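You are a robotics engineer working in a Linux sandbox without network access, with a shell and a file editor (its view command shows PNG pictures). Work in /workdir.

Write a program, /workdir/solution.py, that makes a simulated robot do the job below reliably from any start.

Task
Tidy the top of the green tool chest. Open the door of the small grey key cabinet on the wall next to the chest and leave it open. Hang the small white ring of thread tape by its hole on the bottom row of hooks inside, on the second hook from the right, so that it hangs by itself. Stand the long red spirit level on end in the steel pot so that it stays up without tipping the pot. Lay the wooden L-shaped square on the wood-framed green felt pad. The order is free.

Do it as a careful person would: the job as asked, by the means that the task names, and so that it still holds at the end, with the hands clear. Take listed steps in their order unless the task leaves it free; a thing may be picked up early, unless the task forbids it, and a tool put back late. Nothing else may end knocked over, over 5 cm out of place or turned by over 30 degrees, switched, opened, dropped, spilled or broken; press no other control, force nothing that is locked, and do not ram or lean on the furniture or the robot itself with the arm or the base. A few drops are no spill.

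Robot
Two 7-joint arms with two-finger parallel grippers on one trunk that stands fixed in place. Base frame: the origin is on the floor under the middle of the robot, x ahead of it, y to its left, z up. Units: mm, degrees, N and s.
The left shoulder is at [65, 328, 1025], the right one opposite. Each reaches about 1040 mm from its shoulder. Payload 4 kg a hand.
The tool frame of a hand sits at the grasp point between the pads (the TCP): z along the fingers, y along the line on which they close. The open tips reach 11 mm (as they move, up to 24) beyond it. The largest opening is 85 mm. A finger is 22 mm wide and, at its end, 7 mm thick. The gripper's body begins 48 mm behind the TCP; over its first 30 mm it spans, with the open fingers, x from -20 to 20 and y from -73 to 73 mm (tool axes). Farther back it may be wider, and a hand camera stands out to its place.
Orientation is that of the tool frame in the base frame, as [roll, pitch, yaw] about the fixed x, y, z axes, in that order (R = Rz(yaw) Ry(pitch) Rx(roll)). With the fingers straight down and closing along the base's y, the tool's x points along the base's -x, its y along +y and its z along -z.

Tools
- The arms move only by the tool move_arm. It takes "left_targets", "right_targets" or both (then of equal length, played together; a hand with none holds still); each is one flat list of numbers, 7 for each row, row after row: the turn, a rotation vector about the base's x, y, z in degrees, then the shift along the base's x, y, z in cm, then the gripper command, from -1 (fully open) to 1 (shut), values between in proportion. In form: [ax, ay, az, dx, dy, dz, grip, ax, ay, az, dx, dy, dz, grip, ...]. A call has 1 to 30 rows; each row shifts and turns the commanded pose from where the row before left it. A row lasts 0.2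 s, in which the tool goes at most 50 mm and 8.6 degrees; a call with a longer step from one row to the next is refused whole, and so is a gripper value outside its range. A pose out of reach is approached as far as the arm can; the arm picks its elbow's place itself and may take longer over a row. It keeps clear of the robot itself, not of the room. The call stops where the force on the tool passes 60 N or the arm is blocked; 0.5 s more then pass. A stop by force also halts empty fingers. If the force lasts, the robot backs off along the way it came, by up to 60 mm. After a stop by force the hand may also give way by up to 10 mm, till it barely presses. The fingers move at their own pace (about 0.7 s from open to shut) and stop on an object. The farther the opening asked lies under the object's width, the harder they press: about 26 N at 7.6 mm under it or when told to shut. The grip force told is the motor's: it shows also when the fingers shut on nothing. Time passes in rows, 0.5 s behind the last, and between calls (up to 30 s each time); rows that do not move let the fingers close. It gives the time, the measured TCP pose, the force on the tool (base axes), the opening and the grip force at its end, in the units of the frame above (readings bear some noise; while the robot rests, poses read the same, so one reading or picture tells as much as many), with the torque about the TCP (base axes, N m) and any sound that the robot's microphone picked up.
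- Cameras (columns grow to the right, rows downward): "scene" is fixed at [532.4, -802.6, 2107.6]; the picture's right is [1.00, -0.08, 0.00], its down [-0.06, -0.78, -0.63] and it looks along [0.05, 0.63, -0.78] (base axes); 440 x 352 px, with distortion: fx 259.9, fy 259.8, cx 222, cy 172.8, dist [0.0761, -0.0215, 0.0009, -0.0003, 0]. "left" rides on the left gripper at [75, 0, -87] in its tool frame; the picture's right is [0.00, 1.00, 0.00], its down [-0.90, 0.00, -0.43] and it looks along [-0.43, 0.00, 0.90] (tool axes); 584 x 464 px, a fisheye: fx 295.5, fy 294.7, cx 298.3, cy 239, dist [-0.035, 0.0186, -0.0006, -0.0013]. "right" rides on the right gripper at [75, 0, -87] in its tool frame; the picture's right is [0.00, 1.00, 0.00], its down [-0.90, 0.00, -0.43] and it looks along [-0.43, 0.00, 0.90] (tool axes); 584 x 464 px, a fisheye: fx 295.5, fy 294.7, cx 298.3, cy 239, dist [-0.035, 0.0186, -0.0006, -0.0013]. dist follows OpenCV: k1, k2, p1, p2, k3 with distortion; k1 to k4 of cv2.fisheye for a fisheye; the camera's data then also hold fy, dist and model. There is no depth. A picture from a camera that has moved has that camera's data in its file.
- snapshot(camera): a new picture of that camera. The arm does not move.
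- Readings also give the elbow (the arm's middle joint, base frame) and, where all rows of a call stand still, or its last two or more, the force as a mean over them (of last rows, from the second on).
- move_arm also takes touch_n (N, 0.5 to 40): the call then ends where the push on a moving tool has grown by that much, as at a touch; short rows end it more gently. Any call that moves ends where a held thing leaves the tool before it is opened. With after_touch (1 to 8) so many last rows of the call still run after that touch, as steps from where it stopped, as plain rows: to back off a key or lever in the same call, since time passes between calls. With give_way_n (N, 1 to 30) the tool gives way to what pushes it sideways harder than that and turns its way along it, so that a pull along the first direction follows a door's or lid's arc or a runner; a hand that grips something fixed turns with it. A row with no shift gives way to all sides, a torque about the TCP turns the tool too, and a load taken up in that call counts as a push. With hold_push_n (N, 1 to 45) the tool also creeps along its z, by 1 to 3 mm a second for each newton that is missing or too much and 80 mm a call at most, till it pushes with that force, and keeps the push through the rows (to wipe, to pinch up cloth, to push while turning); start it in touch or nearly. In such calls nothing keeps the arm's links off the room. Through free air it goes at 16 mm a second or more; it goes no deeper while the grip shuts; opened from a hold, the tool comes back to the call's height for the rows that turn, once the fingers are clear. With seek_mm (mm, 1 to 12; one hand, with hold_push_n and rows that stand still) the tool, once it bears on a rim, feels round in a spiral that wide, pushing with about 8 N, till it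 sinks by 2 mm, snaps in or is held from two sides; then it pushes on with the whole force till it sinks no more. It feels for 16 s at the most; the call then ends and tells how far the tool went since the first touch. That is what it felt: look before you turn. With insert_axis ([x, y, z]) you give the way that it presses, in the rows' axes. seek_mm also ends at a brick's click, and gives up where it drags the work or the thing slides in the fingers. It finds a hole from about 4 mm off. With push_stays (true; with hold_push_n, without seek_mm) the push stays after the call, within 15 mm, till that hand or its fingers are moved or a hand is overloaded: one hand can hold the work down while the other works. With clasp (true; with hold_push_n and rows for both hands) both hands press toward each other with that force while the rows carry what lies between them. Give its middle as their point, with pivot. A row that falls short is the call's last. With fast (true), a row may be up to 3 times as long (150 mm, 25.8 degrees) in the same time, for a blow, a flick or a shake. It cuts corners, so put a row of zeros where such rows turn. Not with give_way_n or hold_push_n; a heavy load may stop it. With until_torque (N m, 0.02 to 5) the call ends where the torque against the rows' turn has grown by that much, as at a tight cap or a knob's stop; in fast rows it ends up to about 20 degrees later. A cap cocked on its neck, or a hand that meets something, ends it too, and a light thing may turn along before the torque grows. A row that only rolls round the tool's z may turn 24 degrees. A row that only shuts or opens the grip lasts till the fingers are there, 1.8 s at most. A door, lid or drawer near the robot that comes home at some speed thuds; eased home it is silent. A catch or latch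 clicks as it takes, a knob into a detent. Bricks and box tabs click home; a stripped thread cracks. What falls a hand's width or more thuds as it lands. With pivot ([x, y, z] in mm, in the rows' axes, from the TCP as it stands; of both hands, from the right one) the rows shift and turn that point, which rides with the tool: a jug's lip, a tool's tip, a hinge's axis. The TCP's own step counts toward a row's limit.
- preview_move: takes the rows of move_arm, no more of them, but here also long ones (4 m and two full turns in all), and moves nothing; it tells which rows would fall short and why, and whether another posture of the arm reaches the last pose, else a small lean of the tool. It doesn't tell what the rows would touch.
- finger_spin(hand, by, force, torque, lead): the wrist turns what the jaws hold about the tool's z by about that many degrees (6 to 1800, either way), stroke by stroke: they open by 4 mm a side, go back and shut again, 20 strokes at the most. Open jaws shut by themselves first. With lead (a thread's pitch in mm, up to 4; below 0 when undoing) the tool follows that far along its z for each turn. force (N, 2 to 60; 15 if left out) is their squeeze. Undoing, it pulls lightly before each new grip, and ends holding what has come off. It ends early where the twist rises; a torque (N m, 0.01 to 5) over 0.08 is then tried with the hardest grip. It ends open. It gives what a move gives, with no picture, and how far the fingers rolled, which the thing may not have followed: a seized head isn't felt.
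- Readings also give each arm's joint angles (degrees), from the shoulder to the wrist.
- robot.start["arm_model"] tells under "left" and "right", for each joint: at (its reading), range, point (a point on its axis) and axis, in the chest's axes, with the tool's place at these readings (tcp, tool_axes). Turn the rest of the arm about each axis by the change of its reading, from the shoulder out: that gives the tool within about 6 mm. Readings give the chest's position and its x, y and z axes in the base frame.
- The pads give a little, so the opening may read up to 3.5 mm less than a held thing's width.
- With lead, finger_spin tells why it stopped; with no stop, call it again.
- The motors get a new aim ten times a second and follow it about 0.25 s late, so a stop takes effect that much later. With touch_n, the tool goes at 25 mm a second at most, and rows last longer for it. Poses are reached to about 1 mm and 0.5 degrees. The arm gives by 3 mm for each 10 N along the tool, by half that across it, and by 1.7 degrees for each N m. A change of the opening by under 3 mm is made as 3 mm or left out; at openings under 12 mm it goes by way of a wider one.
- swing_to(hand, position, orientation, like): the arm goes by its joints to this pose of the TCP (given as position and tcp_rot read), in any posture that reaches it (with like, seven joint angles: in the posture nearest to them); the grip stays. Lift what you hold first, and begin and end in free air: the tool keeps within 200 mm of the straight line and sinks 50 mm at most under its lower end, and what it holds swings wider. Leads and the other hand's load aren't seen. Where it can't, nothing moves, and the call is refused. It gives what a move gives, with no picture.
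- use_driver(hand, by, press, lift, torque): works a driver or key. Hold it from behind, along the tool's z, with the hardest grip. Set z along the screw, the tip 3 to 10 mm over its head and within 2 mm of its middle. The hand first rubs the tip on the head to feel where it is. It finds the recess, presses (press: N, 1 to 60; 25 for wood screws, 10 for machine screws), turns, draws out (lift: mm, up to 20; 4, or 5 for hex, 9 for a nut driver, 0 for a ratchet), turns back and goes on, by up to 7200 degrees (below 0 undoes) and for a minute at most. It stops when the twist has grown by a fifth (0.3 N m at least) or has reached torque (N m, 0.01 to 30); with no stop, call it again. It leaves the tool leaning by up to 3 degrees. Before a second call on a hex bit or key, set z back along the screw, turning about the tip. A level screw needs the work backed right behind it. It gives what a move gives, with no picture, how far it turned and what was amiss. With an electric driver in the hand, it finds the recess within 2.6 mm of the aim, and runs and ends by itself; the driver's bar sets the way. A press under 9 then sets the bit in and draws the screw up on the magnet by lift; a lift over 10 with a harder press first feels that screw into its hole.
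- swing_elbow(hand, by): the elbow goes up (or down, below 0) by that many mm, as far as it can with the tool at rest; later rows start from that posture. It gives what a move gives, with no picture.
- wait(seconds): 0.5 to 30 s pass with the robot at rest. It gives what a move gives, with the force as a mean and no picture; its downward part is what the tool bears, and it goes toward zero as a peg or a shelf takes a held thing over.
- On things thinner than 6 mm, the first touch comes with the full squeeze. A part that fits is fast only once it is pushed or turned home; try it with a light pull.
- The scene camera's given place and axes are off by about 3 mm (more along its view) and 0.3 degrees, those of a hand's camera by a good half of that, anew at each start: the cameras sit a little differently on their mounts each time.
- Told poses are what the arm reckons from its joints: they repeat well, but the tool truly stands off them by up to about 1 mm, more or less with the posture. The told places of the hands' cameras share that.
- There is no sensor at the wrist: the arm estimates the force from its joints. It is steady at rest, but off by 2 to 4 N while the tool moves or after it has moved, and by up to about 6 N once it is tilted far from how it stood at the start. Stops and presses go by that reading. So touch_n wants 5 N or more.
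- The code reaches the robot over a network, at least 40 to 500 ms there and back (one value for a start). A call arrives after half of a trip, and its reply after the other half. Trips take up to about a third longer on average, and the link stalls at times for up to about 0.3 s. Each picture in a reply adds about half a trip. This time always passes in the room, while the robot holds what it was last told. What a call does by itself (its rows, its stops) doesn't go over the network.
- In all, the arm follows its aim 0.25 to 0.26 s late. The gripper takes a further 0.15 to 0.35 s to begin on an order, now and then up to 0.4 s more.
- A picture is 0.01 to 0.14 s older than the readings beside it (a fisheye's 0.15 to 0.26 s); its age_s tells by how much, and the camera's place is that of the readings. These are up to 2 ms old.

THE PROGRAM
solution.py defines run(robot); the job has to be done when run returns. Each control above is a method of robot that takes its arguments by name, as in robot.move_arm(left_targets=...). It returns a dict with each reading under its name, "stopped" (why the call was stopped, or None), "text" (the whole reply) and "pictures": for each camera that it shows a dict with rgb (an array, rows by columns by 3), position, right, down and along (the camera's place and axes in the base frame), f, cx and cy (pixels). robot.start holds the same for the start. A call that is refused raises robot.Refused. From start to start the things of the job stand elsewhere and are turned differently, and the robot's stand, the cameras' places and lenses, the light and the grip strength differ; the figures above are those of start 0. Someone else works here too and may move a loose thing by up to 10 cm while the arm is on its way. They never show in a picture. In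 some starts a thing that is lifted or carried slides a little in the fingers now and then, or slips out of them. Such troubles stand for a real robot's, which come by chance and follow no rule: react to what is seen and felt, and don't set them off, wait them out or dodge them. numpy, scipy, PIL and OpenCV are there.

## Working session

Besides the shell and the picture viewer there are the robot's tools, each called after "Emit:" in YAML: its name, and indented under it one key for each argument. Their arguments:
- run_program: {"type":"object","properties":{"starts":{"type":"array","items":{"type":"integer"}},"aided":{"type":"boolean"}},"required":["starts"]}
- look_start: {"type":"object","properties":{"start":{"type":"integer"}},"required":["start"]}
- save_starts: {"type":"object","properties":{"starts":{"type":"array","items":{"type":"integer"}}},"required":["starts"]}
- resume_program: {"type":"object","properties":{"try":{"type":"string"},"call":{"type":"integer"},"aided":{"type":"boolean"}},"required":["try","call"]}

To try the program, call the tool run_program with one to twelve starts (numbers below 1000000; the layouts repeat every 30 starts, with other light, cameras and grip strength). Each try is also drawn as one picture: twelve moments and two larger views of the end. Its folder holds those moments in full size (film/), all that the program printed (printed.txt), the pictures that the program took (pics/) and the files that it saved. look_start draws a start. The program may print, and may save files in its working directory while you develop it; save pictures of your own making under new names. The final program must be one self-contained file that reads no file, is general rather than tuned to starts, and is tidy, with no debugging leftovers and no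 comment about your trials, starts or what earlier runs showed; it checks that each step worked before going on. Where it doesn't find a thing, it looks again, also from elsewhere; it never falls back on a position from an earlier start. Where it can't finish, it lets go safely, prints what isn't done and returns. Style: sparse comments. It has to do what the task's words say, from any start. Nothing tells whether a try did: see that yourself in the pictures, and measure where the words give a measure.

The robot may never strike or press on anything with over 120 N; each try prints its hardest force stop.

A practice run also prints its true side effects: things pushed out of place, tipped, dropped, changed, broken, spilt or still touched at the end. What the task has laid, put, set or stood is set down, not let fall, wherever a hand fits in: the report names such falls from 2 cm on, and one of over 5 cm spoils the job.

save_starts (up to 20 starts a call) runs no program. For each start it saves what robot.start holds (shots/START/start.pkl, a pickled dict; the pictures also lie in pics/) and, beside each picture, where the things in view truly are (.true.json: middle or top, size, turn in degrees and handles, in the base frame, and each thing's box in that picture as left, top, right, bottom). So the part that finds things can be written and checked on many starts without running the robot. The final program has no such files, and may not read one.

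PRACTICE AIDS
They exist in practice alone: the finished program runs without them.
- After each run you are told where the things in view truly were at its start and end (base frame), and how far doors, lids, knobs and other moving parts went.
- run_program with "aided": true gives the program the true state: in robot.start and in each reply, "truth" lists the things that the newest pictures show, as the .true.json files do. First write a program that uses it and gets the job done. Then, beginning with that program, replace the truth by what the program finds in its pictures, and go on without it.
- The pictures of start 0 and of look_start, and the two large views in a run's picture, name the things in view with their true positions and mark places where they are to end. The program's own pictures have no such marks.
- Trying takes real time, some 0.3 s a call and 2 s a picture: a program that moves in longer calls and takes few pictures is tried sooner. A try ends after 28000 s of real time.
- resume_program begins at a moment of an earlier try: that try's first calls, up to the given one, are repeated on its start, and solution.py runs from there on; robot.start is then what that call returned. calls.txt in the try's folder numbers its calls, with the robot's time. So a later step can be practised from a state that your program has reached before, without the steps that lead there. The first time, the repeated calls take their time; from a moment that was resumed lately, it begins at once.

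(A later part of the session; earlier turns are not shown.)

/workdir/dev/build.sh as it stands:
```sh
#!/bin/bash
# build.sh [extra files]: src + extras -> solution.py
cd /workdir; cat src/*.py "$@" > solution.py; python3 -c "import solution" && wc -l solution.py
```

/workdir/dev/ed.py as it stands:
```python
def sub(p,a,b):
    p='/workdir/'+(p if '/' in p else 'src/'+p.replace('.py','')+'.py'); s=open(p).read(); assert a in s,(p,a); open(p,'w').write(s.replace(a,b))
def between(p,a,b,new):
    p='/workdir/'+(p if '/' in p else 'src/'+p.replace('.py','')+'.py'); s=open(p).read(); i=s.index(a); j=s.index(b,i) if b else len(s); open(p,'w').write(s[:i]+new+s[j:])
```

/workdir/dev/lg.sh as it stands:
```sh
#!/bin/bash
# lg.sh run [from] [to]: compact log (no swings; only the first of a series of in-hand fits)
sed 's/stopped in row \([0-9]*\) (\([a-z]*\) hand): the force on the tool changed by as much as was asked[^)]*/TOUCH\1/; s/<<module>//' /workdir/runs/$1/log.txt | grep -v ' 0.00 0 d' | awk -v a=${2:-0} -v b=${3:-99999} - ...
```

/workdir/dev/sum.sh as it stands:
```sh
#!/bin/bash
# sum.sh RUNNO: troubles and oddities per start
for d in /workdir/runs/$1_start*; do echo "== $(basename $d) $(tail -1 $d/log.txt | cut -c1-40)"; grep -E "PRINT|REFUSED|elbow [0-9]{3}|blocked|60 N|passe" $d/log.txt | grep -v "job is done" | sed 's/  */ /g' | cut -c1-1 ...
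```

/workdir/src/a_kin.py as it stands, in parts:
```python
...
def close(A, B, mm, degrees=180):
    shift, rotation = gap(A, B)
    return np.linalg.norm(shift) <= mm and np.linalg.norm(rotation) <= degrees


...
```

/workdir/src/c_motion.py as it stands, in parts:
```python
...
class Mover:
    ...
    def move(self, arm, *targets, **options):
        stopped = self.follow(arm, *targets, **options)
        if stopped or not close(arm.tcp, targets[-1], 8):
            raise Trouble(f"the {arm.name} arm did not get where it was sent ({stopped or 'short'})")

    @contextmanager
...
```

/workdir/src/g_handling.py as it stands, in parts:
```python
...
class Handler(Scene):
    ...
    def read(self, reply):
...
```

Emit:
run_program:
  starts: [35,36,39,40,41,37]
  aided: true

```text
start 35: the program ran to its end; ended at 446 s after 183 calls; force stops 0; side effects: none; picture: runs/026_start35/film.png
truly, at the start (base frame, mm): key cabinet door middle [791.0, 196.0, 1480.0], turned to 0.0 degrees (shut 0.0, open 105.0); thread tape middle [863.0, -141.0, 968.0], turned 45.0 degrees; spirit level middle [718.0, -428.0, 986.0], turned 45.0 degrees; stick pot middle [781.0, -229.0, 1025.0], turned 85.0 degrees; clamping square middle [586.0, -407.0, 969.0], turned 57.0 degrees; felted display panel middle [989.0, -318.0, 969.0], turned -149.0 degrees; first aid cabinet door middle [416.0, 486.0, 1480.0], turned to 0.0 degrees (shut 0.0, open 105.0); top tool cabinet drawer middle [729.0, -305.0, 872.0], slid to 0.0 (shut 0.0, open 375.0)
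truly, at the end (base frame, mm): key cabinet door middle [584.0, 181.0, 1480.0], turned to 87.7 degrees (shut 0.0, open 105.0); thread tape middle [858.0, 190.0, 1373.0], turned 64.0 degrees; bottom fourth key hook top [862.0, 193.0, 1378.0], turned -45.0 degrees; spirit level middle [764.0, -194.0, 1189.0], turned -23.0 degrees; stick pot middle [763.0, -195.0, 1025.0], turned 84.0 degrees; clamping square middle [978.0, -298.0, 987.0], turned 91.0 degrees; felted display panel middle [989.0, -318.0, 969.0], turned -149.0 degrees; top tool cabinet drawer middle [729.0, -305.0, 872.0], slid to 0.0 (shut 0.0, open 375.0); hammer middle [799.0, -559.0, 976.0], turned 45.0 degrees; second tool cabinet drawer middle [729.0, -305.0, 779.0], slid to 0.0 (shut 0.0, open 375.0)
truly, parts that move: key cabinet door turns from 0 (shut) to 105 (open) degrees: 0 at the start, 0 to 87.7 on the way, 87.7 at the end; first aid cabinet door turns from 0 (shut) to 105 (open) degrees: 0 at the start, 0 to 0 on the way, 0 at the end; top tool cabinet drawer slides from 0 (shut) to 375 (open) mm: 0 at the start, 0 to 0 on the way, 0 at the end; top left locker door turns from 0 (shut) to 105 (open) degrees: 0 at the start, 0 to 0 on the way, 0 at the end; second tool cabinet drawer slides from 0 (shut) to 375 (open) mm: 0 at the start, 0 to 0 on the way, 0 at the end; third tool cabinet drawer slides from 0 (shut) to 375 (open) mm: 0 at the start, 0 to 0 on the way, 0 at the end; fourth tool cabinet drawer slides from 0 (shut) to 375 (open) mm: 0 at the start, 0 to 0 on the way, 0 at the end
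hang_tape: the tape has moved
lay_square: the square slipped out of the fingers
lay_square: the square slipped out of the fingers
The job is done.

start 36: the program ran to its end; ended at 355 s after 138 calls; force stops 0; side effects: none; picture: runs/026_start36/film.png
truly, at the start (base frame, mm): key cabinet door middle [848.0, -371.0, 1480.0], turned to 0.0 degrees (shut 0.0, open 105.0); thread tape middle [660.0, -660.0, 968.0], turned 0.0 degrees; spirit level middle [355.0, -760.0, 986.0], turned 0.0 degrees; stick pot middle [580.0, -673.0, 1025.0], turned 83.0 degrees; clamping square middle [355.0, -641.0, 969.0], turned 179.0 degrees; felted display panel middle [680.0, -790.0, 969.0], turned 0.0 degrees; back room door middle [458.0, 697.0, 1028.0], turned to 93.0 degrees (shut 0.0, open 100.0); top tool cabinet drawer middle [450.0, -681.0, 872.0], slid to 0.0 (shut 0.0, open 375.0)
truly, at the end (base frame, mm): key cabinet door middle [691.0, -205.0, 1480.0], turned to 98.9 degrees (shut 0.0, open 105.0); thread tape middle [893.0, -420.0, 1373.0], turned -74.0 degrees; bottom fourth key hook top [896.0, -422.0, 1378.0], turned -90.0 degrees; spirit level middle [550.0, -692.0, 1189.0], turned -27.0 degrees; stick pot middle [550.0, -692.0, 1025.0], turned 82.0 degrees; clamping square middle [682.0, -821.0, 987.0], turned -134.0 degrees; felted display panel middle [680.0, -790.0, 969.0], turned 0.0 degrees; hammer middle [320.0, -910.0, 976.0], turned 0.0 degrees; top tool cabinet drawer middle [450.0, -681.0, 872.0], slid to 0.0 (shut 0.0, open 375.0); second tool cabinet drawer middle [450.0, -681.0, 779.0], slid to 0.0 (shut 0.0, open 375.0)
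truly, parts that move: key cabinet door turns from 0 (shut) to 105 (open) degrees: 0 at the start, 0 to 98.9 on the way, 98.9 at the end; back room door turns from 0 (shut) to 100 (open) degrees: 93 at the start, 93 to 93 on the way, 93 at the end; top tool cabinet drawer slides from 0 (shut) to 375 (open) mm: 0 at the start, 0 to 0 on the way, 0 at the end; first aid cabinet door turns from 0 (shut) to 105 (open) degrees: 0 at the start, 0 to 0 on the way, 0 at the end; second tool cabinet drawer slides from 0 (shut) to 375 (open) mm: 0 at the start, 0 to 0 on the way, 0 at the end; third tool cabinet drawer slides from 0 (shut) to 375 (open) mm: 0 at the start, 0 to 0 on the way, 0 at the end; fourth tool cabinet drawer slides from 0 (shut) to 375 (open) mm: 0 at the start, 0 to 0 on the way, 0 at the end
The job is done.

start 39: the program ran to its end; ended at 291 s after 140 calls; force stops 0; side effects: none; picture: runs/026_start39/film.png
truly, at the start (base frame, mm): key cabinet door middle [791.0, 196.0, 1480.0], turned to 0.0 degrees (shut 0.0, open 105.0); thread tape middle [863.0, -141.0, 968.0], turned 45.0 degrees; spirit level middle [718.0, -428.0, 986.0], turned 45.0 degrees; stick pot middle [747.0, -163.0, 1025.0], turned -35.0 degrees; clamping square middle [625.0, -335.0, 969.0], turned 146.0 degrees; felted display panel middle [987.0, -331.0, 969.0], turned -38.0 degrees; first aid cabinet door middle [416.0, 486.0, 1480.0], turned to 0.0 degrees (shut 0.0, open 105.0); top tool cabinet drawer middle [729.0, -305.0, 872.0], slid to 0.0 (shut 0.0, open 375.0)
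truly, at the end (base frame, mm): key cabinet door middle [584.0, 180.0, 1480.0], turned to 87.4 degrees (shut 0.0, open 105.0); thread tape middle [858.0, 190.0, 1373.0], turned 132.0 degrees; bottom fourth key hook top [862.0, 193.0, 1378.0], turned -45.0 degrees; spirit level middle [729.0, -198.0, 1189.0], turned -154.0 degrees; stick pot middle [729.0, -198.0, 1025.0], turned -35.0 degrees; clamping square middle [967.0, -356.0, 987.0], turned -172.0 degrees; felted display panel middle [987.0, -331.0, 969.0], turned -38.0 degrees; top tool cabinet drawer middle [729.0, -305.0, 872.0], slid to 0.0 (shut 0.0, open 375.0); hammer middle [799.0, -559.0, 976.0], turned 45.0 degrees; second tool cabinet drawer middle [729.0, -305.0, 779.0], slid to 0.0 (shut 0.0, open 375.0)
truly, parts that move: key cabinet door turns from 0 (shut) to 105 (open) degrees: 0 at the start, 0 to 87.4 on the way, 87.4 at the end; first aid cabinet door turns from 0 (shut) to 105 (open) degrees: 0 at the start, 0 to 0 on the way, 0 at the end; top tool cabinet drawer slides from 0 (shut) to 375 (open) mm: 0 at the start, 0 to 0 on the way, 0 at the end; top left locker door turns from 0 (shut) to 105 (open) degrees: 0 at the start, 0 to 0 on the way, 0 at the end; second tool cabinet drawer slides from 0 (shut) to 375 (open) mm: 0 at the start, 0 to 0 on the way, 0 at the end; third tool cabinet drawer slides from 0 (shut) to 375 (open) mm: 0 at the start, 0 to 0 on the way, 0 at the end; fourth tool cabinet drawer slides from 0 (shut) to 375 (open) mm: 0 at the start, 0 to 0 on the way, 0 at the end
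The job is done.

start 40: the program ran to its end; ended at 366 s after 155 calls; force stops 0; side effects: none; picture: runs/026_start40/film.png
truly, at the start (base frame, mm): key cabinet door middle [791.0, 337.0, 1480.0], turned to 0.0 degrees (shut 0.0, open 105.0); thread tape middle [863.0, 0.0, 968.0], turned 45.0 degrees; spirit level middle [718.0, -286.0, 986.0], turned 45.0 degrees; stick pot middle [767.0, -47.0, 1025.0], turned 8.0 degrees; clamping square middle [660.0, -178.0, 969.0], turned 129.0 degrees; felted display panel middle [979.0, -190.0, 969.0], turned -116.0 degrees; top left locker door middle [196.0, -550.0, 1357.0], turned to 0.0 degrees (shut 0.0, open 105.0)
truly, at the end (base frame, mm): key cabinet door middle [564.0, 341.0, 1480.0], turned to 98.0 degrees (shut 0.0, open 105.0); thread tape middle [859.0, 333.0, 1372.0], turned 136.0 degrees; bottom fourth key hook top [862.0, 335.0, 1378.0], turned -45.0 degrees; spirit level middle [736.0, -64.0, 1189.0], turned 89.0 degrees; stick pot middle [736.0, -65.0, 1025.0], turned 19.0 degrees; clamping square middle [949.0, -175.0, 987.0], turned 109.0 degrees; felted display panel middle [979.0, -190.0, 969.0], turned -116.0 degrees; top tool cabinet drawer middle [729.0, -163.0, 872.0], slid to 0.0 (shut 0.0, open 375.0); hammer middle [799.0, -417.0, 976.0], turned 45.0 degrees
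truly, parts that move: key cabinet door turns from 0 (shut) to 105 (open) degrees: 0 at the start, 0 to 98 on the way, 98 at the end; top left locker door turns from 0 (shut) to 105 (open) degrees: 0 at the start, 0 to 0 on the way, 0 at the end; first aid cabinet door turns from 0 (shut) to 105 (open) degrees: 0 at the start, 0 to 0 on the way, 0 at the end; top tool cabinet drawer slides from 0 (shut) to 375 (open) mm: 0 at the start, 0 to 0 on the way, 0 at the end; second tool cabinet drawer slides from 0 (shut) to 375 (open) mm: 0 at the start, 0 to 0 on the way, 0 at the end
The job is done.

start 41: the program ran to its end; ended at 370 s after 142 calls; force stops 0; side effects: none; picture: runs/026_start41/film.png
truly, at the start (base frame, mm): key cabinet door middle [791.0, 337.0, 1480.0], turned to 0.0 degrees (shut 0.0, open 105.0); thread tape middle [863.0, 0.0, 968.0], turned 45.0 degrees; spirit level middle [718.0, -286.0, 986.0], turned 45.0 degrees; stick pot middle [666.0, -130.0, 1025.0], turned -139.0 degrees; clamping square middle [549.0, -293.0, 969.0], turned 128.0 degrees; felted display panel middle [993.0, -229.0, 969.0], turned -147.0 degrees; top left locker door middle [196.0, -550.0, 1357.0], turned to 0.0 degrees (shut 0.0, open 105.0)
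truly, at the end (base frame, mm): key cabinet door middle [566.0, 340.0, 1480.0], turned to 97.2 degrees (shut 0.0, open 105.0); thread tape middle [859.0, 332.0, 1372.0], turned 130.0 degrees; bottom fourth key hook top [862.0, 335.0, 1378.0], turned -45.0 degrees; spirit level middle [667.0, -131.0, 1189.0], turned -77.0 degrees; stick pot middle [667.0, -131.0, 1025.0], turned -148.0 degrees; clamping square middle [996.0, -235.0, 987.0], turned -147.0 degrees; felted display panel middle [993.0, -229.0, 969.0], turned -147.0 degrees; top tool cabinet drawer middle [729.0, -163.0, 872.0], slid to 0.0 (shut 0.0, open 375.0); second tool cabinet drawer middle [729.0, -163.0, 779.0], slid to 0.0 (shut 0.0, open 375.0); hammer middle [799.0, -417.0, 976.0], turned 45.0 degrees
truly, parts that move: key cabinet door turns from 0 (shut) to 105 (open) degrees: 0 at the start, 0 to 97.4 on the way, 97.2 at the end; top left locker door turns from 0 (shut) to 105 (open) degrees: 0 at the start, 0 to 0 on the way, 0 at the end; first aid cabinet door turns from 0 (shut) to 105 (open) degrees: 0 at the start, 0 to 0 on the way, 0 at the end; top tool cabinet drawer slides from 0 (shut) to 375 (open) mm: 0 at the start, 0 to 0 on the way, 0 at the end; second tool cabinet drawer slides from 0 (shut) to 375 (open) mm: 0 at the start, 0 to 0 on the way, 0 at the end; third tool cabinet drawer slides from 0 (shut) to 375 (open) mm: 0 at the start, 0 to 0 on the way, 0 at the end; fourth tool cabinet drawer slides from 0 (shut) to 375 (open) mm: 0 at the start, 0 to 0 on the way, 0 at the end
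The job is done.

start 37: the program ran to its end; ended at 297 s after 131 calls; force stops 0; side effects: none; picture: runs/026_start37/film.png
truly, at the start (base frame, mm): key cabinet door middle [321.0, 798.0, 1480.0], turned to 0.0 degrees (shut 0.0, open 105.0); thread tape middle [610.0, 610.0, 968.0], turned 90.0 degrees; spirit level middle [710.0, 305.0, 986.0], turned 90.0 degrees; stick pot middle [632.0, 467.0, 1025.0], turned -176.0 degrees; clamping square middle [586.0, 339.0, 969.0], turned -69.0 degrees; felted display panel middle [831.0, 623.0, 969.0], turned 70.0 degrees; top left locker door middle [528.0, -251.0, 1357.0], turned to 0.0 degrees (shut 0.0, open 105.0); top left locker thumb turn middle [519.0, -348.0, 1440.0], turned to 90.0 degrees (shut 0.0, open 90.0); top middle locker door middle [528.0, -551.0, 1357.0], turned to 0.0 degrees (shut 0.0, open 105.0); top tool cabinet drawer middle [631.0, 400.0, 872.0], slid to 0.0 (shut 0.0, open 375.0); second tool cabinet drawer middle [631.0, 400.0, 779.0], slid to 0.0 (shut 0.0, open 375.0)
truly, at the end (base frame, mm): key cabinet door middle [158.0, 641.0, 1480.0], turned to 97.9 degrees (shut 0.0, open 105.0); thread tape middle [372.0, 843.0, 1373.0], turned 179.0 degrees; bottom fourth key hook top [372.0, 846.0, 1378.0], turned 0.0 degrees; spirit level middle [632.0, 470.0, 1189.0], turned 84.0 degrees; stick pot middle [632.0, 469.0, 1025.0], turned -176.0 degrees; clamping square middle [861.0, 615.0, 987.0], turned -65.0 degrees; felted display panel middle [831.0, 623.0, 969.0], turned 70.0 degrees; top tool cabinet drawer middle [631.0, 400.0, 872.0], slid to 0.0 (shut 0.0, open 375.0); hammer middle [860.0, 270.0, 976.0], turned 90.0 degrees; second tool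 cabinet drawer middle [631.0, 400.0, 779.0], slid to 0.0 (shut 0.0, open 375.0)
truly, parts that move: key cabinet door turns from 0 (shut) to 105 (open) degrees: 0 at the start, 0 to 98 on the way, 97.9 at the end; top left locker door turns from 0 (shut) to 105 (open) degrees: 0 at the start, 0 to 0 on the way, 0 at the end; top left locker thumb turn turns from 0 (shut) to 90 (open) degrees: 90 at the start, 90 to 90 on the way, 90 at the end; top middle locker door turns from 0 (shut) to 105 (open) degrees: 0 at the start, 0 to 0 on the way, 0 at the end; top tool cabinet drawer slides from 0 (shut) to 375 (open) mm: 0 at the start, 0 to 0 on the way, 0 at the end; second tool cabinet drawer slides from 0 (shut) to 375 (open) mm: 0 at the start, 0 to 0 on the way, 0 at the end; first aid cabinet door turns from 0 (shut) to 105 (open) degrees: 0 at the start, 0 to 0 on the way, 0 at the end; third tool cabinet drawer slides from 0 (shut) to 375 (open) mm: 0 at the start, 0 to 0 on the way, 0 at the end
The job is done.
```

```bash
cd /workdir; for s in 35 36 39 40 41 37; do echo "== $s $(grep -E "try_at" runs/026_start$s/log.txt | grep "row" | sed -E 's/.*p \[ *[-0-9.]+ +[-0-9.]+ +([0-9.]+) *\].*/\1/' | tr '\n' ' ')"; done; dev/sum.sh 026 | grep -v REFUSED; dev/lg.sh 026_start35 185 300 | grep -E "slipped|TRUE|take<|PLAN" | cut -c1-150
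```

```text
== 35 1202. 
== 36 1194.5 
== 39 1190.3 
== 40 1212.4 1212.5 1212.4 1202.3 1193.9 
== 41 1210.2 1209.2 1192. 
== 37 1188.3 
== 026_start35 [445.6 c178] cpu 67.890550436
[122.8 c39] PRINT hang_tape: the tape has moved
[244.1 c95] PRINT lay_square: the square slipped out of the fingers
[280.4 c110] PRINT lay_square: the square slipped out of the fingers
== 026_start36 [354.3 c138] cpu 96.211035312
[ 82.0 c25] sw r [ 65 92 149 88 108 -90 -109] [ 75 82 130 89 124 -73 -116] off 19 elbow 102 o 62.0 
== 026_start37 [297.1 c128] cpu 60.360098278
== 026_start39 [290.7 c137] cpu 64.104031378
== 026_start40 [365.5 c154] cpu 68.659874254
== 026_start41 [369.6 c139] cpu 65.890850892
[198.1 c74] TRUE held tape in tool [-4.2 1.6 19.1] [ 792. 125. 1382.] -49.0 90
[202.9 c77] TRUE held tape in tool [-4.3 0.8 18.4] [ 834. 169. 1381.] -49.0 90
[216.3 c83] TRUE tape [ 858. 190. 1373.] 64.0 80
[220.9 c84] PLAN seize<take right 27 [ 516.7 -415.7 1055.9] [-180. -45. -32.9] tilt 45 lean 0
[244.1 c95] mv r take<lay_square 9 [-22.9 15.6 69.8] p [ 532.7 -425.2 1023.7] F [ 0.5 -0.3 -3.1] o 0.0 stopped in row 6 (right hand): the held thing l
[244.1 c95] PRINT lay_square: the square slipped out of the fingers
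[244.1 c95] PLAN chest_views<locate right 25 [ 565.4 -277.1 1346. ] [-180. -33.9 -22.7] 
[259.8 c100] PLAN seize<take right 24 [ 516.8 -415. 1055.9] [-180. -45. -33.8] tilt 45 lean 0
[280.4 c110] mv r take<lay_square 9 [-23.7 15.9 69.9] p [ 523.7 -419.8 1040.2] F [ 2. 0.2 -1.2] o 0.0 stopped in row 8 (right hand): the held thing le
[280.4 c110] PRINT lay_square: the square slipped out of the fingers
[280.4 c110] PLAN chest_views<locate right 25 [ 565.4 -277.1 1346. ] [-180. -33.9 -22.7] 
[288.2 c114] TRUE square [ 576. -397. 969.] 54.0 0
[296.0 c115] PLAN seize<take right 24 [ 506.1 -403. 1055.9] [-180. -45. -35.8] tilt 45 lean 0
```

```bash
cd /workdir && python3 - <<'EOF'
exec(open('/workdir/dev/ed.py').read())
sub('c_motion','''        if stopped or not close(arm.tcp, targets[-1], 8):
''','''        if stopped or not close(arm.tcp, targets[-1], 8):
            arm.bumps = np.vstack([arm.bumps, arm.q])
''')
EOF
dev/build.sh dev/log.py; export OMP_NUM_THREADS=1 OPENBLAS_NUM_THREADS=1; cp -r src /tmp/src_at_mock; (nice -n 19 python3 dev/mock.py 0 1 2 3 4 5 6 7 8 9 10 11 12 13 14 15 16 17 18 19 20 21 22 23 24 25 26 27 28 29 -m 1 > /tmp/m1.txt 2>&1 &)
```

```text
1937 solution.py
```

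Emit:
run_program:
  starts: [43,44,45,46,47,48,50,51]
  aided: true

```text
start 43: the program ran to its end; ended at 464 s after 173 calls; force stops 0; side effects: none; picture: runs/027_start43/film.png
truly, at the start (base frame, mm): key cabinet door middle [791.0, 267.0, 1480.0], turned to 0.0 degrees (shut 0.0, open 105.0); thread tape middle [863.0, -71.0, 968.0], turned 45.0 degrees; spirit level middle [692.0, -345.0, 986.0], turned -134.0 degrees; stick pot middle [791.0, -122.0, 1025.0], turned 87.0 degrees; clamping square middle [629.0, -253.0, 969.0], turned 75.0 degrees; felted display panel middle [991.0, -305.0, 969.0], turned -133.0 degrees; top left locker door middle [196.0, -621.0, 1357.0], turned to 0.0 degrees (shut 0.0, open 105.0); first aid cabinet door middle [416.0, 557.0, 1480.0], turned to 0.0 degrees (shut 0.0, open 105.0)
truly, at the end (base frame, mm): key cabinet door middle [565.0, 270.0, 1480.0], turned to 97.9 degrees (shut 0.0, open 105.0); thread tape middle [858.0, 262.0, 1373.0], turned 130.0 degrees; bottom fourth key hook top [862.0, 264.0, 1378.0], turned -45.0 degrees; spirit level middle [776.0, -153.0, 1189.0], turned -30.0 degrees; stick pot middle [776.0, -154.0, 1025.0], turned 82.0 degrees; clamping square middle [974.0, -289.0, 987.0], turned 77.0 degrees; felted display panel middle [991.0, -305.0, 969.0], turned -133.0 degrees; top tool cabinet drawer middle [729.0, -234.0, 872.0], slid to 0.0 (shut 0.0, open 375.0); hammer middle [799.0, -488.0, 976.0], turned 45.0 degrees; second tool cabinet drawer middle [729.0, -234.0, 779.0], slid to 0.0 (shut 0.0, open 375.0)
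truly, parts that move: key cabinet door turns from 0 (shut) to 105 (open) degrees: 0 at the start, 0 to 97.9 on the way, 97.9 at the end; top left locker door turns from 0 (shut) to 105 (open) degrees: 0 at the start, 0 to 0 on the way, 0 at the end; first aid cabinet door turns from 0 (shut) to 105 (open) degrees: 0 at the start, 0 to 0 on the way, 0 at the end; top tool cabinet drawer slides from 0 (shut) to 375 (open) mm: 0 at the start, 0 to 0 on the way, 0 at the end; second tool cabinet drawer slides from 0 (shut) to 375 (open) mm: 0 at the start, 0 to 0 on the way, 0 at the end; third tool cabinet drawer slides from 0 (shut) to 375 (open) mm: 0 at the start, 0 to 0 on the way, 0 at the end; fourth tool cabinet drawer slides from 0 (shut) to 375 (open) mm: 0 at the start, 0 to 0 on the way, 0 at the end
The job is done.

start 44: the program ran to its end; ended at 457 s after 200 calls; force stops 0; side effects: none; picture: runs/027_start44/film.png
truly, at the start (base frame, mm): key cabinet door middle [791.0, 267.0, 1480.0], turned to 0.0 degrees (shut 0.0, open 105.0); thread tape middle [863.0, -71.0, 968.0], turned 45.0 degrees; spirit level middle [718.0, -357.0, 986.0], turned 45.0 degrees; stick pot middle [796.0, -144.0, 1025.0], turned -165.0 degrees; clamping square middle [672.0, -210.0, 969.0], turned -51.0 degrees; felted display panel middle [963.0, -308.0, 969.0], turned -50.0 degrees; top left locker door middle [196.0, -621.0, 1357.0], turned to 0.0 degrees (shut 0.0, open 105.0); first aid cabinet door middle [416.0, 557.0, 1480.0], turned to 0.0 degrees (shut 0.0, open 105.0)
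truly, at the end (base frame, mm): key cabinet door middle [566.0, 269.0, 1480.0], turned to 97.4 degrees (shut 0.0, open 105.0); thread tape middle [857.0, 263.0, 1373.0], turned 132.0 degrees; bottom fourth key hook top [862.0, 264.0, 1378.0], turned -45.0 degrees; spirit level middle [759.0, -162.0, 1208.0], turned 129.0 degrees; stick pot middle [760.0, -164.0, 1025.0], turned -170.0 degrees; clamping square middle [995.0, -289.0, 987.0], turned -5.0 degrees; felted display panel middle [963.0, -308.0, 969.0], turned -50.0 degrees; top tool cabinet drawer middle [729.0, -234.0, 872.0], slid to 0.0 (shut 0.0, open 375.0); hammer middle [799.0, -488.0, 976.0], turned 45.0 degrees; second tool cabinet drawer middle [729.0, -234.0, 779.0], slid to 0.0 (shut 0.0, open 375.0)
truly, parts that move: key cabinet door turns from 0 (shut) to 105 (open) degrees: 0 at the start, 0 to 97.4 on the way, 97.4 at the end; top left locker door turns from 0 (shut) to 105 (open) degrees: 0 at the start, 0 to 0 on the way, 0 at the end; first aid cabinet door turns from 0 (shut) to 105 (open) degrees: 0 at the start, 0 to 0 on the way, 0 at the end; top tool cabinet drawer slides from 0 (shut) to 375 (open) mm: 0 at the start, 0 to 0 on the way, 0 at the end; second tool cabinet drawer slides from 0 (shut) to 375 (open) mm: 0 at the start, 0 to 0 on the way, 0 at the end; third tool cabinet drawer slides from 0 (shut) to 375 (open) mm: 0 at the start, 0 to 0 on the way, 0 at the end; fourth tool cabinet drawer slides from 0 (shut) to 375 (open) mm: 0 at the start, 0 to 0 on the way, 0 at the end
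lay_square: the fingers missed the square
The job is done.

start 45: the program ran to its end; ended at 615 s after 258 calls; force stops 0; side effects: none; picture: runs/027_start45/film.png
truly, at the start (base frame, mm): key cabinet door middle [791.0, 196.0, 1480.0], turned to 0.0 degrees (shut 0.0, open 105.0); thread tape middle [863.0, -141.0, 968.0], turned 45.0 degrees; spirit level middle [718.0, -428.0, 986.0], turned 45.0 degrees; stick pot middle [781.0, -218.0, 1025.0], turned 172.0 degrees; clamping square middle [653.0, -299.0, 969.0], turned 133.0 degrees; felted display panel middle [969.0, -219.0, 969.0], turned 45.0 degrees; first aid cabinet door middle [416.0, 486.0, 1480.0], turned to 0.0 degrees (shut 0.0, open 105.0); top tool cabinet drawer middle [729.0, -305.0, 872.0], slid to 0.0 (shut 0.0, open 375.0)
truly, at the end (base frame, mm): key cabinet door middle [583.0, 181.0, 1480.0], turned to 88.0 degrees (shut 0.0, open 105.0); thread tape middle [859.0, 191.0, 1372.0], turned 148.0 degrees; bottom fourth key hook top [862.0, 193.0, 1378.0], turned -45.0 degrees; spirit level middle [782.0, -179.0, 1208.0], turned -3.0 degrees; stick pot middle [780.0, -179.0, 1025.0], turned 170.0 degrees; clamping square middle [952.0, -202.0, 987.0], turned 105.0 degrees; felted display panel middle [969.0, -219.0, 969.0], turned 45.0 degrees; top tool cabinet drawer middle [729.0, -305.0, 872.0], slid to 0.0 (shut 0.0, open 375.0); hammer middle [799.0, -559.0, 976.0], turned 45.0 degrees; second tool cabinet drawer middle [729.0, -305.0, 779.0], slid to 0.0 (shut 0.0, open 375.0)
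truly, parts that move: key cabinet door turns from 0 (shut) to 105 (open) degrees: 0 at the start, 0 to 88 on the way, 88 at the end; first aid cabinet door turns from 0 (shut) to 105 (open) degrees: 0 at the start, 0 to 0 on the way, 0 at the end; top tool cabinet drawer slides from 0 (shut) to 375 (open) mm: 0 at the start, 0 to 0 on the way, 0 at the end; top left locker door turns from 0 (shut) to 105 (open) degrees: 0 at the start, 0 to 0 on the way, 0 at the end; second tool cabinet drawer slides from 0 (shut) to 375 (open) mm: 0 at the start, 0 to 0 on the way, 0 at the end; third tool cabinet drawer slides from 0 (shut) to 375 (open) mm: 0 at the start, 0 to 0 on the way, 0 at the end; fourth tool cabinet drawer slides from 0 (shut) to 375 (open) mm: 0 at the start, 0 to 0 on the way, 0 at the end
hang_tape: the tape slipped out of the fingers
hang_tape: the tape does not show where it was
lay_square: the square did not come to bear
lay_square: the square did not come to bear
stand_level: the level slipped out of the fingers
The job is done.

start 46: the program ran to its end; ended at 345 s after 148 calls; force stops 0; side effects: none; picture: runs/027_start46/film.png
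truly, at the start (base frame, mm): key cabinet door middle [791.0, 196.0, 1480.0], turned to 0.0 degrees (shut 0.0, open 105.0); thread tape middle [863.0, -141.0, 968.0], turned 45.0 degrees; spirit level middle [718.0, -428.0, 986.0], turned 45.0 degrees; stick pot middle [754.0, -235.0, 1025.0], turned -42.0 degrees; clamping square middle [642.0, -332.0, 969.0], turned 22.0 degrees; felted display panel middle [969.0, -219.0, 969.0], turned 45.0 degrees; first aid cabinet door middle [416.0, 486.0, 1480.0], turned to 0.0 degrees (shut 0.0, open 105.0); top tool cabinet drawer middle [729.0, -305.0, 872.0], slid to 0.0 (shut 0.0, open 375.0)
truly, at the end (base frame, mm): key cabinet door middle [584.0, 181.0, 1480.0], turned to 87.7 degrees (shut 0.0, open 105.0); thread tape middle [858.0, 193.0, 1373.0], turned 128.0 degrees; bottom fourth key hook top [862.0, 193.0, 1378.0], turned -45.0 degrees; spirit level middle [738.0, -199.0, 1189.0], turned -21.0 degrees; stick pot middle [738.0, -199.0, 1025.0], turned -41.0 degrees; clamping square middle [951.0, -203.0, 987.0], turned 105.0 degrees; felted display panel middle [969.0, -219.0, 969.0], turned 45.0 degrees; top tool cabinet drawer middle [729.0, -305.0, 872.0], slid to 0.0 (shut 0.0, open 375.0); hammer middle [799.0, -559.0, 976.0], turned 45.0 degrees; second tool cabinet drawer middle [729.0, -305.0, 779.0], slid to 0.0 (shut 0.0, open 375.0)
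truly, parts that move: key cabinet door turns from 0 (shut) to 105 (open) degrees: 0 at the start, 0 to 87.7 on the way, 87.7 at the end; first aid cabinet door turns from 0 (shut) to 105 (open) degrees: 0 at the start, 0 to 0 on the way, 0 at the end; top tool cabinet drawer slides from 0 (shut) to 375 (open) mm: 0 at the start, 0 to 0 on the way, 0 at the end; top left locker door turns from 0 (shut) to 105 (open) degrees: 0 at the start, 0 to 0 on the way, 0 at the end; second tool cabinet drawer slides from 0 (shut) to 375 (open) mm: 0 at the start, 0 to 0 on the way, 0 at the end; third tool cabinet drawer slides from 0 (shut) to 375 (open) mm: 0 at the start, 0 to 0 on the way, 0 at the end; fourth tool cabinet drawer slides from 0 (shut) to 375 (open) mm: 0 at the start, 0 to 0 on the way, 0 at the end
hang_tape: the tape has moved
The job is done.

start 47: the program ran to its end; ended at 345 s after 154 calls; force stops 0; side effects: none; picture: runs/027_start47/film.png
truly, at the start (base frame, mm): key cabinet door middle [791.0, 196.0, 1480.0], turned to 0.0 degrees (shut 0.0, open 105.0); thread tape middle [863.0, -141.0, 968.0], turned 45.0 degrees; spirit level middle [718.0, -428.0, 986.0], turned 45.0 degrees; stick pot middle [767.0, -192.0, 1025.0], turned -124.0 degrees; clamping square middle [692.0, -319.0, 969.0], turned -46.0 degrees; felted display panel middle [991.0, -347.0, 969.0], turned -59.0 degrees; first aid cabinet door middle [416.0, 486.0, 1480.0], turned to 0.0 degrees (shut 0.0, open 105.0); top tool cabinet drawer middle [729.0, -305.0, 872.0], slid to 0.0 (shut 0.0, open 375.0)
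truly, at the end (base frame, mm): key cabinet door middle [584.0, 181.0, 1480.0], turned to 87.7 degrees (shut 0.0, open 105.0); thread tape middle [858.0, 190.0, 1373.0], turned 131.0 degrees; bottom fourth key hook top [862.0, 193.0, 1378.0], turned -45.0 degrees; spirit level middle [751.0, -222.0, 1189.0], turned -172.0 degrees; stick pot middle [751.0, -222.0, 1025.0], turned -124.0 degrees; clamping square middle [990.0, -346.0, 987.0], turned -58.0 degrees; felted display panel middle [991.0, -347.0, 969.0], turned -59.0 degrees; top tool cabinet drawer middle [729.0, -305.0, 872.0], slid to 0.0 (shut 0.0, open 375.0); hammer middle [799.0, -559.0, 976.0], turned 45.0 degrees; second tool cabinet drawer middle [729.0, -305.0, 779.0], slid to 0.0 (shut 0.0, open 375.0)
truly, parts that move: key cabinet door turns from 0 (shut) to 105 (open) degrees: 0 at the start, 0 to 87.7 on the way, 87.7 at the end; first aid cabinet door turns from 0 (shut) to 105 (open) degrees: 0 at the start, 0 to 0 on the way, 0 at the end; top tool cabinet drawer slides from 0 (shut) to 375 (open) mm: 0 at the start, 0 to 0 on the way, 0 at the end; top left locker door turns from 0 (shut) to 105 (open) degrees: 0 at the start, 0 to 0 on the way, 0 at the end; second tool cabinet drawer slides from 0 (shut) to 375 (open) mm: 0 at the start, 0 to 0 on the way, 0 at the end; third tool cabinet drawer slides from 0 (shut) to 375 (open) mm: 0 at the start, 0 to 0 on the way, 0 at the end; fourth tool cabinet drawer slides from 0 (shut) to 375 (open) mm: 0 at the start, 0 to 0 on the way, 0 at the end
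The job is done.

start 48: the program ran to its end; ended at 334 s after 139 calls; force stops 0; side effects: none; picture: runs/027_start48/film.png
truly, at the start (base frame, mm): key cabinet door middle [791.0, 196.0, 1480.0], turned to 0.0 degrees (shut 0.0, open 105.0); thread tape middle [863.0, -141.0, 968.0], turned 45.0 degrees; spirit level middle [737.0, -454.0, 986.0], turned -128.0 degrees; stick pot middle [761.0, -269.0, 1025.0], turned 47.0 degrees; clamping square middle [598.0, -382.0, 969.0], turned -96.0 degrees; felted display panel middle [1013.0, -271.0, 969.0], turned 132.0 degrees; first aid cabinet door middle [416.0, 486.0, 1480.0], turned to 0.0 degrees (shut 0.0, open 105.0); top tool cabinet drawer middle [729.0, -305.0, 872.0], slid to 0.0 (shut 0.0, open 375.0)
truly, at the end (base frame, mm): key cabinet door middle [584.0, 181.0, 1480.0], turned to 87.6 degrees (shut 0.0, open 105.0); thread tape middle [859.0, 190.0, 1373.0], turned 118.0 degrees; bottom fourth key hook top [862.0, 193.0, 1378.0], turned -45.0 degrees; spirit level middle [742.0, -237.0, 1189.0], turned 49.0 degrees; stick pot middle [742.0, -236.0, 1025.0], turned 46.0 degrees; clamping square middle [997.0, -287.0, 987.0], turned -168.0 degrees; felted display panel middle [1013.0, -271.0, 969.0], turned 132.0 degrees; top tool cabinet drawer middle [729.0, -305.0, 872.0], slid to 0.0 (shut 0.0, open 375.0); hammer middle [799.0, -559.0, 976.0], turned 45.0 degrees; second tool cabinet drawer middle [729.0, -305.0, 779.0], slid to 0.0 (shut 0.0, open 375.0)
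truly, parts that move: key cabinet door turns from 0 (shut) to 105 (open) degrees: 0 at the start, 0 to 87.6 on the way, 87.6 at the end; first aid cabinet door turns from 0 (shut) to 105 (open) degrees: 0 at the start, 0 to 0 on the way, 0 at the end; top tool cabinet drawer slides from 0 (shut) to 375 (open) mm: 0 at the start, 0 to 0 on the way, 0 at the end; top left locker door turns from 0 (shut) to 105 (open) degrees: 0 at the start, 0 to 0 on the way, 0 at the end; second tool cabinet drawer slides from 0 (shut) to 375 (open) mm: 0 at the start, 0 to 0 on the way, 0 at the end; third tool cabinet drawer slides from 0 (shut) to 375 (open) mm: 0 at the start, 0 to 0 on the way, 0 at the end; fourth tool cabinet drawer slides from 0 (shut) to 375 (open) mm: 0 at the start, 0 to 0 on the way, 0 at the end
The job is done.

start 50: the program ran to its end; ended at 375 s after 162 calls; force stops 0; side effects: none; picture: runs/027_start50/film.png
truly, at the start (base frame, mm): key cabinet door middle [791.0, 267.0, 1480.0], turned to 0.0 degrees (shut 0.0, open 105.0); thread tape middle [863.0, -71.0, 968.0], turned 45.0 degrees; spirit level middle [718.0, -357.0, 986.0], turned 45.0 degrees; stick pot middle [745.0, -109.0, 1025.0], turned -45.0 degrees; clamping square middle [601.0, -327.0, 969.0], turned -34.0 degrees; felted display panel middle [969.0, -148.0, 969.0], turned 45.0 degrees; top left locker door middle [196.0, -621.0, 1357.0], turned to 0.0 degrees (shut 0.0, open 105.0); first aid cabinet door middle [416.0, 557.0, 1480.0], turned to 0.0 degrees (shut 0.0, open 105.0)
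truly, at the end (base frame, mm): key cabinet door middle [564.0, 272.0, 1480.0], turned to 98.5 degrees (shut 0.0, open 105.0); thread tape middle [859.0, 261.0, 1373.0], turned 132.0 degrees; bottom fourth key hook top [862.0, 264.0, 1378.0], turned -45.0 degrees; spirit level middle [726.0, -142.0, 1189.0], turned -34.0 degrees; stick pot middle [728.0, -143.0, 1025.0], turned -38.0 degrees; clamping square middle [967.0, -164.0, 987.0], turned -60.0 degrees; felted display panel middle [969.0, -148.0, 969.0], turned 45.0 degrees; top tool cabinet drawer middle [729.0, -234.0, 872.0], slid to 0.0 (shut 0.0, open 375.0); hammer middle [799.0, -488.0, 976.0], turned 45.0 degrees
truly, parts that move: key cabinet door turns from 0 (shut) to 105 (open) degrees: 0 at the start, 0 to 98.5 on the way, 98.5 at the end; top left locker door turns from 0 (shut) to 105 (open) degrees: 0 at the start, 0 to 0 on the way, 0 at the end; first aid cabinet door turns from 0 (shut) to 105 (open) degrees: 0 at the start, 0 to 0 on the way, 0 at the end; top tool cabinet drawer slides from 0 (shut) to 375 (open) mm: 0 at the start, 0 to 0 on the way, 0 at the end; second tool cabinet drawer slides from 0 (shut) to 375 (open) mm: 0 at the start, 0 to 0 on the way, 0 at the end; third tool cabinet drawer slides from 0 (shut) to 375 (open) mm: 0 at the start, 0 to 0 on the way, 0 at the end; fourth tool cabinet drawer slides from 0 (shut) to 375 (open) mm: 0 at the start, 0 to 0 on the way, 0 at the end
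The job is done.

start 51: the program ran to its end; ended at 436 s after 190 calls; force stops 0; side effects: none; picture: runs/027_start51/film.png
truly, at the start (base frame, mm): key cabinet door middle [791.0, 267.0, 1480.0], turned to 0.0 degrees (shut 0.0, open 105.0); thread tape middle [863.0, -71.0, 968.0], turned 45.0 degrees; spirit level middle [726.0, -380.0, 986.0], turned -128.0 degrees; stick pot middle [754.0, -82.0, 1025.0], turned 150.0 degrees; clamping square middle [546.0, -352.0, 969.0], turned 142.0 degrees; felted display panel middle [969.0, -148.0, 969.0], turned 45.0 degrees; top left locker door middle [196.0, -621.0, 1357.0], turned to 0.0 degrees (shut 0.0, open 105.0); first aid cabinet door middle [416.0, 557.0, 1480.0], turned to 0.0 degrees (shut 0.0, open 105.0)
truly, at the end (base frame, mm): key cabinet door middle [563.0, 272.0, 1480.0], turned to 98.8 degrees (shut 0.0, open 105.0); thread tape middle [858.0, 262.0, 1373.0], turned 133.0 degrees; bottom fourth key hook top [862.0, 264.0, 1378.0], turned -45.0 degrees; spirit level middle [747.0, -93.0, 1202.0], turned 51.0 degrees; stick pot middle [749.0, -90.0, 1025.0], turned 142.0 degrees; clamping square middle [950.0, -166.0, 987.0], turned -136.0 degrees; felted display panel middle [969.0, -148.0, 969.0], turned 45.0 degrees; top tool cabinet drawer middle [729.0, -234.0, 872.0], slid to 0.0 (shut 0.0, open 375.0); hammer middle [799.0, -488.0, 976.0], turned 45.0 degrees; second tool cabinet drawer middle [729.0, -234.0, 779.0], slid to 0.0 (shut 0.0, open 375.0)
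truly, parts that move: key cabinet door turns from 0 (shut) to 105 (open) degrees: 0 at the start, 0 to 98.8 on the way, 98.8 at the end; top left locker door turns from 0 (shut) to 105 (open) degrees: 0 at the start, 0 to 0 on the way, 0 at the end; first aid cabinet door turns from 0 (shut) to 105 (open) degrees: 0 at the start, 0 to 0 on the way, 0 at the end; top tool cabinet drawer slides from 0 (shut) to 375 (open) mm: 0 at the start, 0 to 0 on the way, 0 at the end; second tool cabinet drawer slides from 0 (shut) to 375 (open) mm: 0 at the start, 0 to 0 on the way, 0 at the end
lay_square: the square does not show where it was
The job is done.
```

```bash
cd /workdir && cat /tmp/m1.txt | tail -40 && ls runs | tail -12 && wc -l src/*.py
```

```text
The job is done.
     Pl look:r30 look:r14 Pr pull:l75 look:l14 tape[t53 l0] Pl seiz:r38 ASIDE set_:r37 tape[t20 l0] seiz:r12 carr:r67 POT38 seiz:r41 square[t55 l0] seiz:r44 carr:r49 hy59 level[t-14 l0] seiz:r27 carr:r17 stan:l31 tw1111 | calls 100 sim 201 cpu 86
15 The job is done.
     look:r30 look:r12 Pl pull:r64 look:r15 POT80 seiz:r43 tape[t42 l0] seiz:r10 carr:r31 POT65 seiz:r42 square[t45 l0] seiz:r24 carr:r19 hy53 level[t14 l0] seiz:r10 carr:r19 stan:l32 tw1111 | calls 93 sim 183 cpu 35
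16 The job is done.
     look:r30 look:r12 Pl pull:r64 look:r15 tape[t35 l0] seiz:r16 carr:r30 square[t45 l0] seiz:r24 carr:r25 hy59 level[t-28 l-6] seiz:r46 carr:r19 stan:l31 tw1111 | calls 76 sim 157 cpu 31
17 The job is done.
     look:r30 look:r12 Pl pull:r64 look:r15 tape[t42 l0] seiz:r19 carr:r30 square[t45 l0] seiz:r24 carr:r19 hy59 level[t-28 l0] seiz:r37 carr:r22 stan:l37 tw1111 | calls 75 sim 159 cpu 31
18 The job is done.
     look:r30 look:r12 Pl pull:r64 look:r15 tape[t42 l0] seiz:r22 carr:r30 square[t55 l0] seiz:r51 carr:r24 hy53 level[t14 l6] seiz:r37 carr:r26 stan:l36 tw1111 | calls 78 sim 165 cpu 46
19 The job is done.
     look:l22 look:l11 pull:l29 look:l17 tape[t35 l0] seiz:l28 carr:l29 square[t45 l0] seiz:l21 carr:l23 hy60 level[t0 l18] seiz:l67 carr:l60 stan:r31 tw1110 | calls 73 sim 156 cpu 39
20 The job is done.
     Pl look:r30 look:r14 Pr pull:l75 look:l15 POT80 Pl seiz:r57 tape[t42 l0] Pr seiz:l40 carr:l32 POT65 Pl seiz:r49 square[t55 l0] seiz:r46 carr:r121 hy69 level[t-14 l-12] seiz:r48 carr:r23 stan:l32 tw1111 | calls 103 sim 210 cpu 66
21 The job is done.
     Pl look:r30 look:r14 Pr pull:l75 look:l15 tape[t42 l0] seiz:l33 carr:l30 POT38 Pl seiz:r55 square[t55 l0] seiz:r55 carr:r33 hy59 level[t14 l6] seiz:r30 carr:r19 stan:l30 tw1111 | calls 87 sim 178 cpu 54
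22 The job is done.
     Pr look:l29 look:l11 pull:l27 look:l14 tape[t35 l0] seiz:l11 carr:l30 square[t55 l0] Pl seiz:r59 carr:r19 hy60 level[t14 l0] seiz:r12 carr:r30 stan:l28 tw1111 | calls 87 sim 178 cpu 47
23 The job is done.
     look:r25 look:r11 pull:r53 look:r10 POT38 seiz:r39 tape[t20 l0] seiz:r17 carr:r30 square[t35 l0] seiz:r23 carr:r20 hy60 level[t0 l0] seiz:r12 carr:r12 stan:l29 tw1111 | calls 80 sim 159 cpu 47
24 The job is done.
     look:r30 look:r12 Pl pull:r64 look:r15 tape[t42 l0] seiz:r20 carr:r33 square[t45 l0] seiz:r36 carr:r24 hy59 level[t14 l0] seiz:r13 carr:r25 stan:l32 tw1111 | calls 76 sim 160 cpu 30
25 The job is done.
     Pl look:r30 look:r14 Pr pull:l74 look:l14 tape[t42 l0] seiz:l20 carr:l30 square[t45 l0] Pl seiz:r38 carr:r20 hy53 level[t14 l6] seiz:r25 carr:r20 stan:l31 tw1111 | calls 77 sim 157 cpu 35
26 hang_tape: no hand reaches the tape
hang_tape: no hand reaches the tape
hang_tape: no hand reaches the tape
hang_tape: no hand reaches the tape
hang_tape: no hand reaches the tape
hang_tape: no hand reaches the tape
hang_tape: no hand reaches the tape
hang_tape: no hand reaches the tape
Not done: hang up the tape.
     Pl look:r30 look:r12 Pr pull:l55 look:l15 square[t55 l0] Pl seiz:r49 carr:r105 hy69 level[t14 l0] seiz:r11 carr:r14 stan:l34 tw1111 | calls 62 sim 130 cpu 52
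27 The job is done.
     look:r25 look:r12 pull:r31 look:r11 tape[t35 l0] seiz:r16 carr:r33 square[t35 l0] seiz:r54 carr:r24 hy60 level[t14 l0] seiz:r36 carr:r49 stan:l35 tw1111 | calls 80 sim 173 cpu 33
28 The job is done.
     look:r30 look:r12 Pl pull:r64 look:r15 tape[t35 l0] seiz:r31 carr:r32 POT80 seiz:r42 square[t45 l0] seiz:r22 carr:r22 hy59 POT65 seiz:r34 level[t14 l0] seiz:r13 carr:r13 stan:l39 tw1111 | calls 94 sim 184 cpu 61
29 The job is done.
     Pr look:l29 look:l11 pull:l27 look:l14 POT38 seiz:l53 tape[t42 l0] seiz:l10 carr:l32 square[t45 l0] Pl seiz:r42 carr:r25 hy59 level[t14 l6] seiz:r25 carr:r23 stan:l23 tw1111 | calls 89 sim 179 cpu 44
026_start37
026_start39
026_start40
026_start41
027_start43
027_start44
027_start45
027_start46
027_start47
027_start48
027_start50
027_start51
   34 src/0_head.py
  157 src/a_kin.py
   52 src/b_view.py
  428 src/c_motion.py
  127 src/d_shapes.py
  207 src/e_sight.py
  260 src/f_scene.py
  264 src/g_handling.py
  321 src/h_job.py
 1850 total
```

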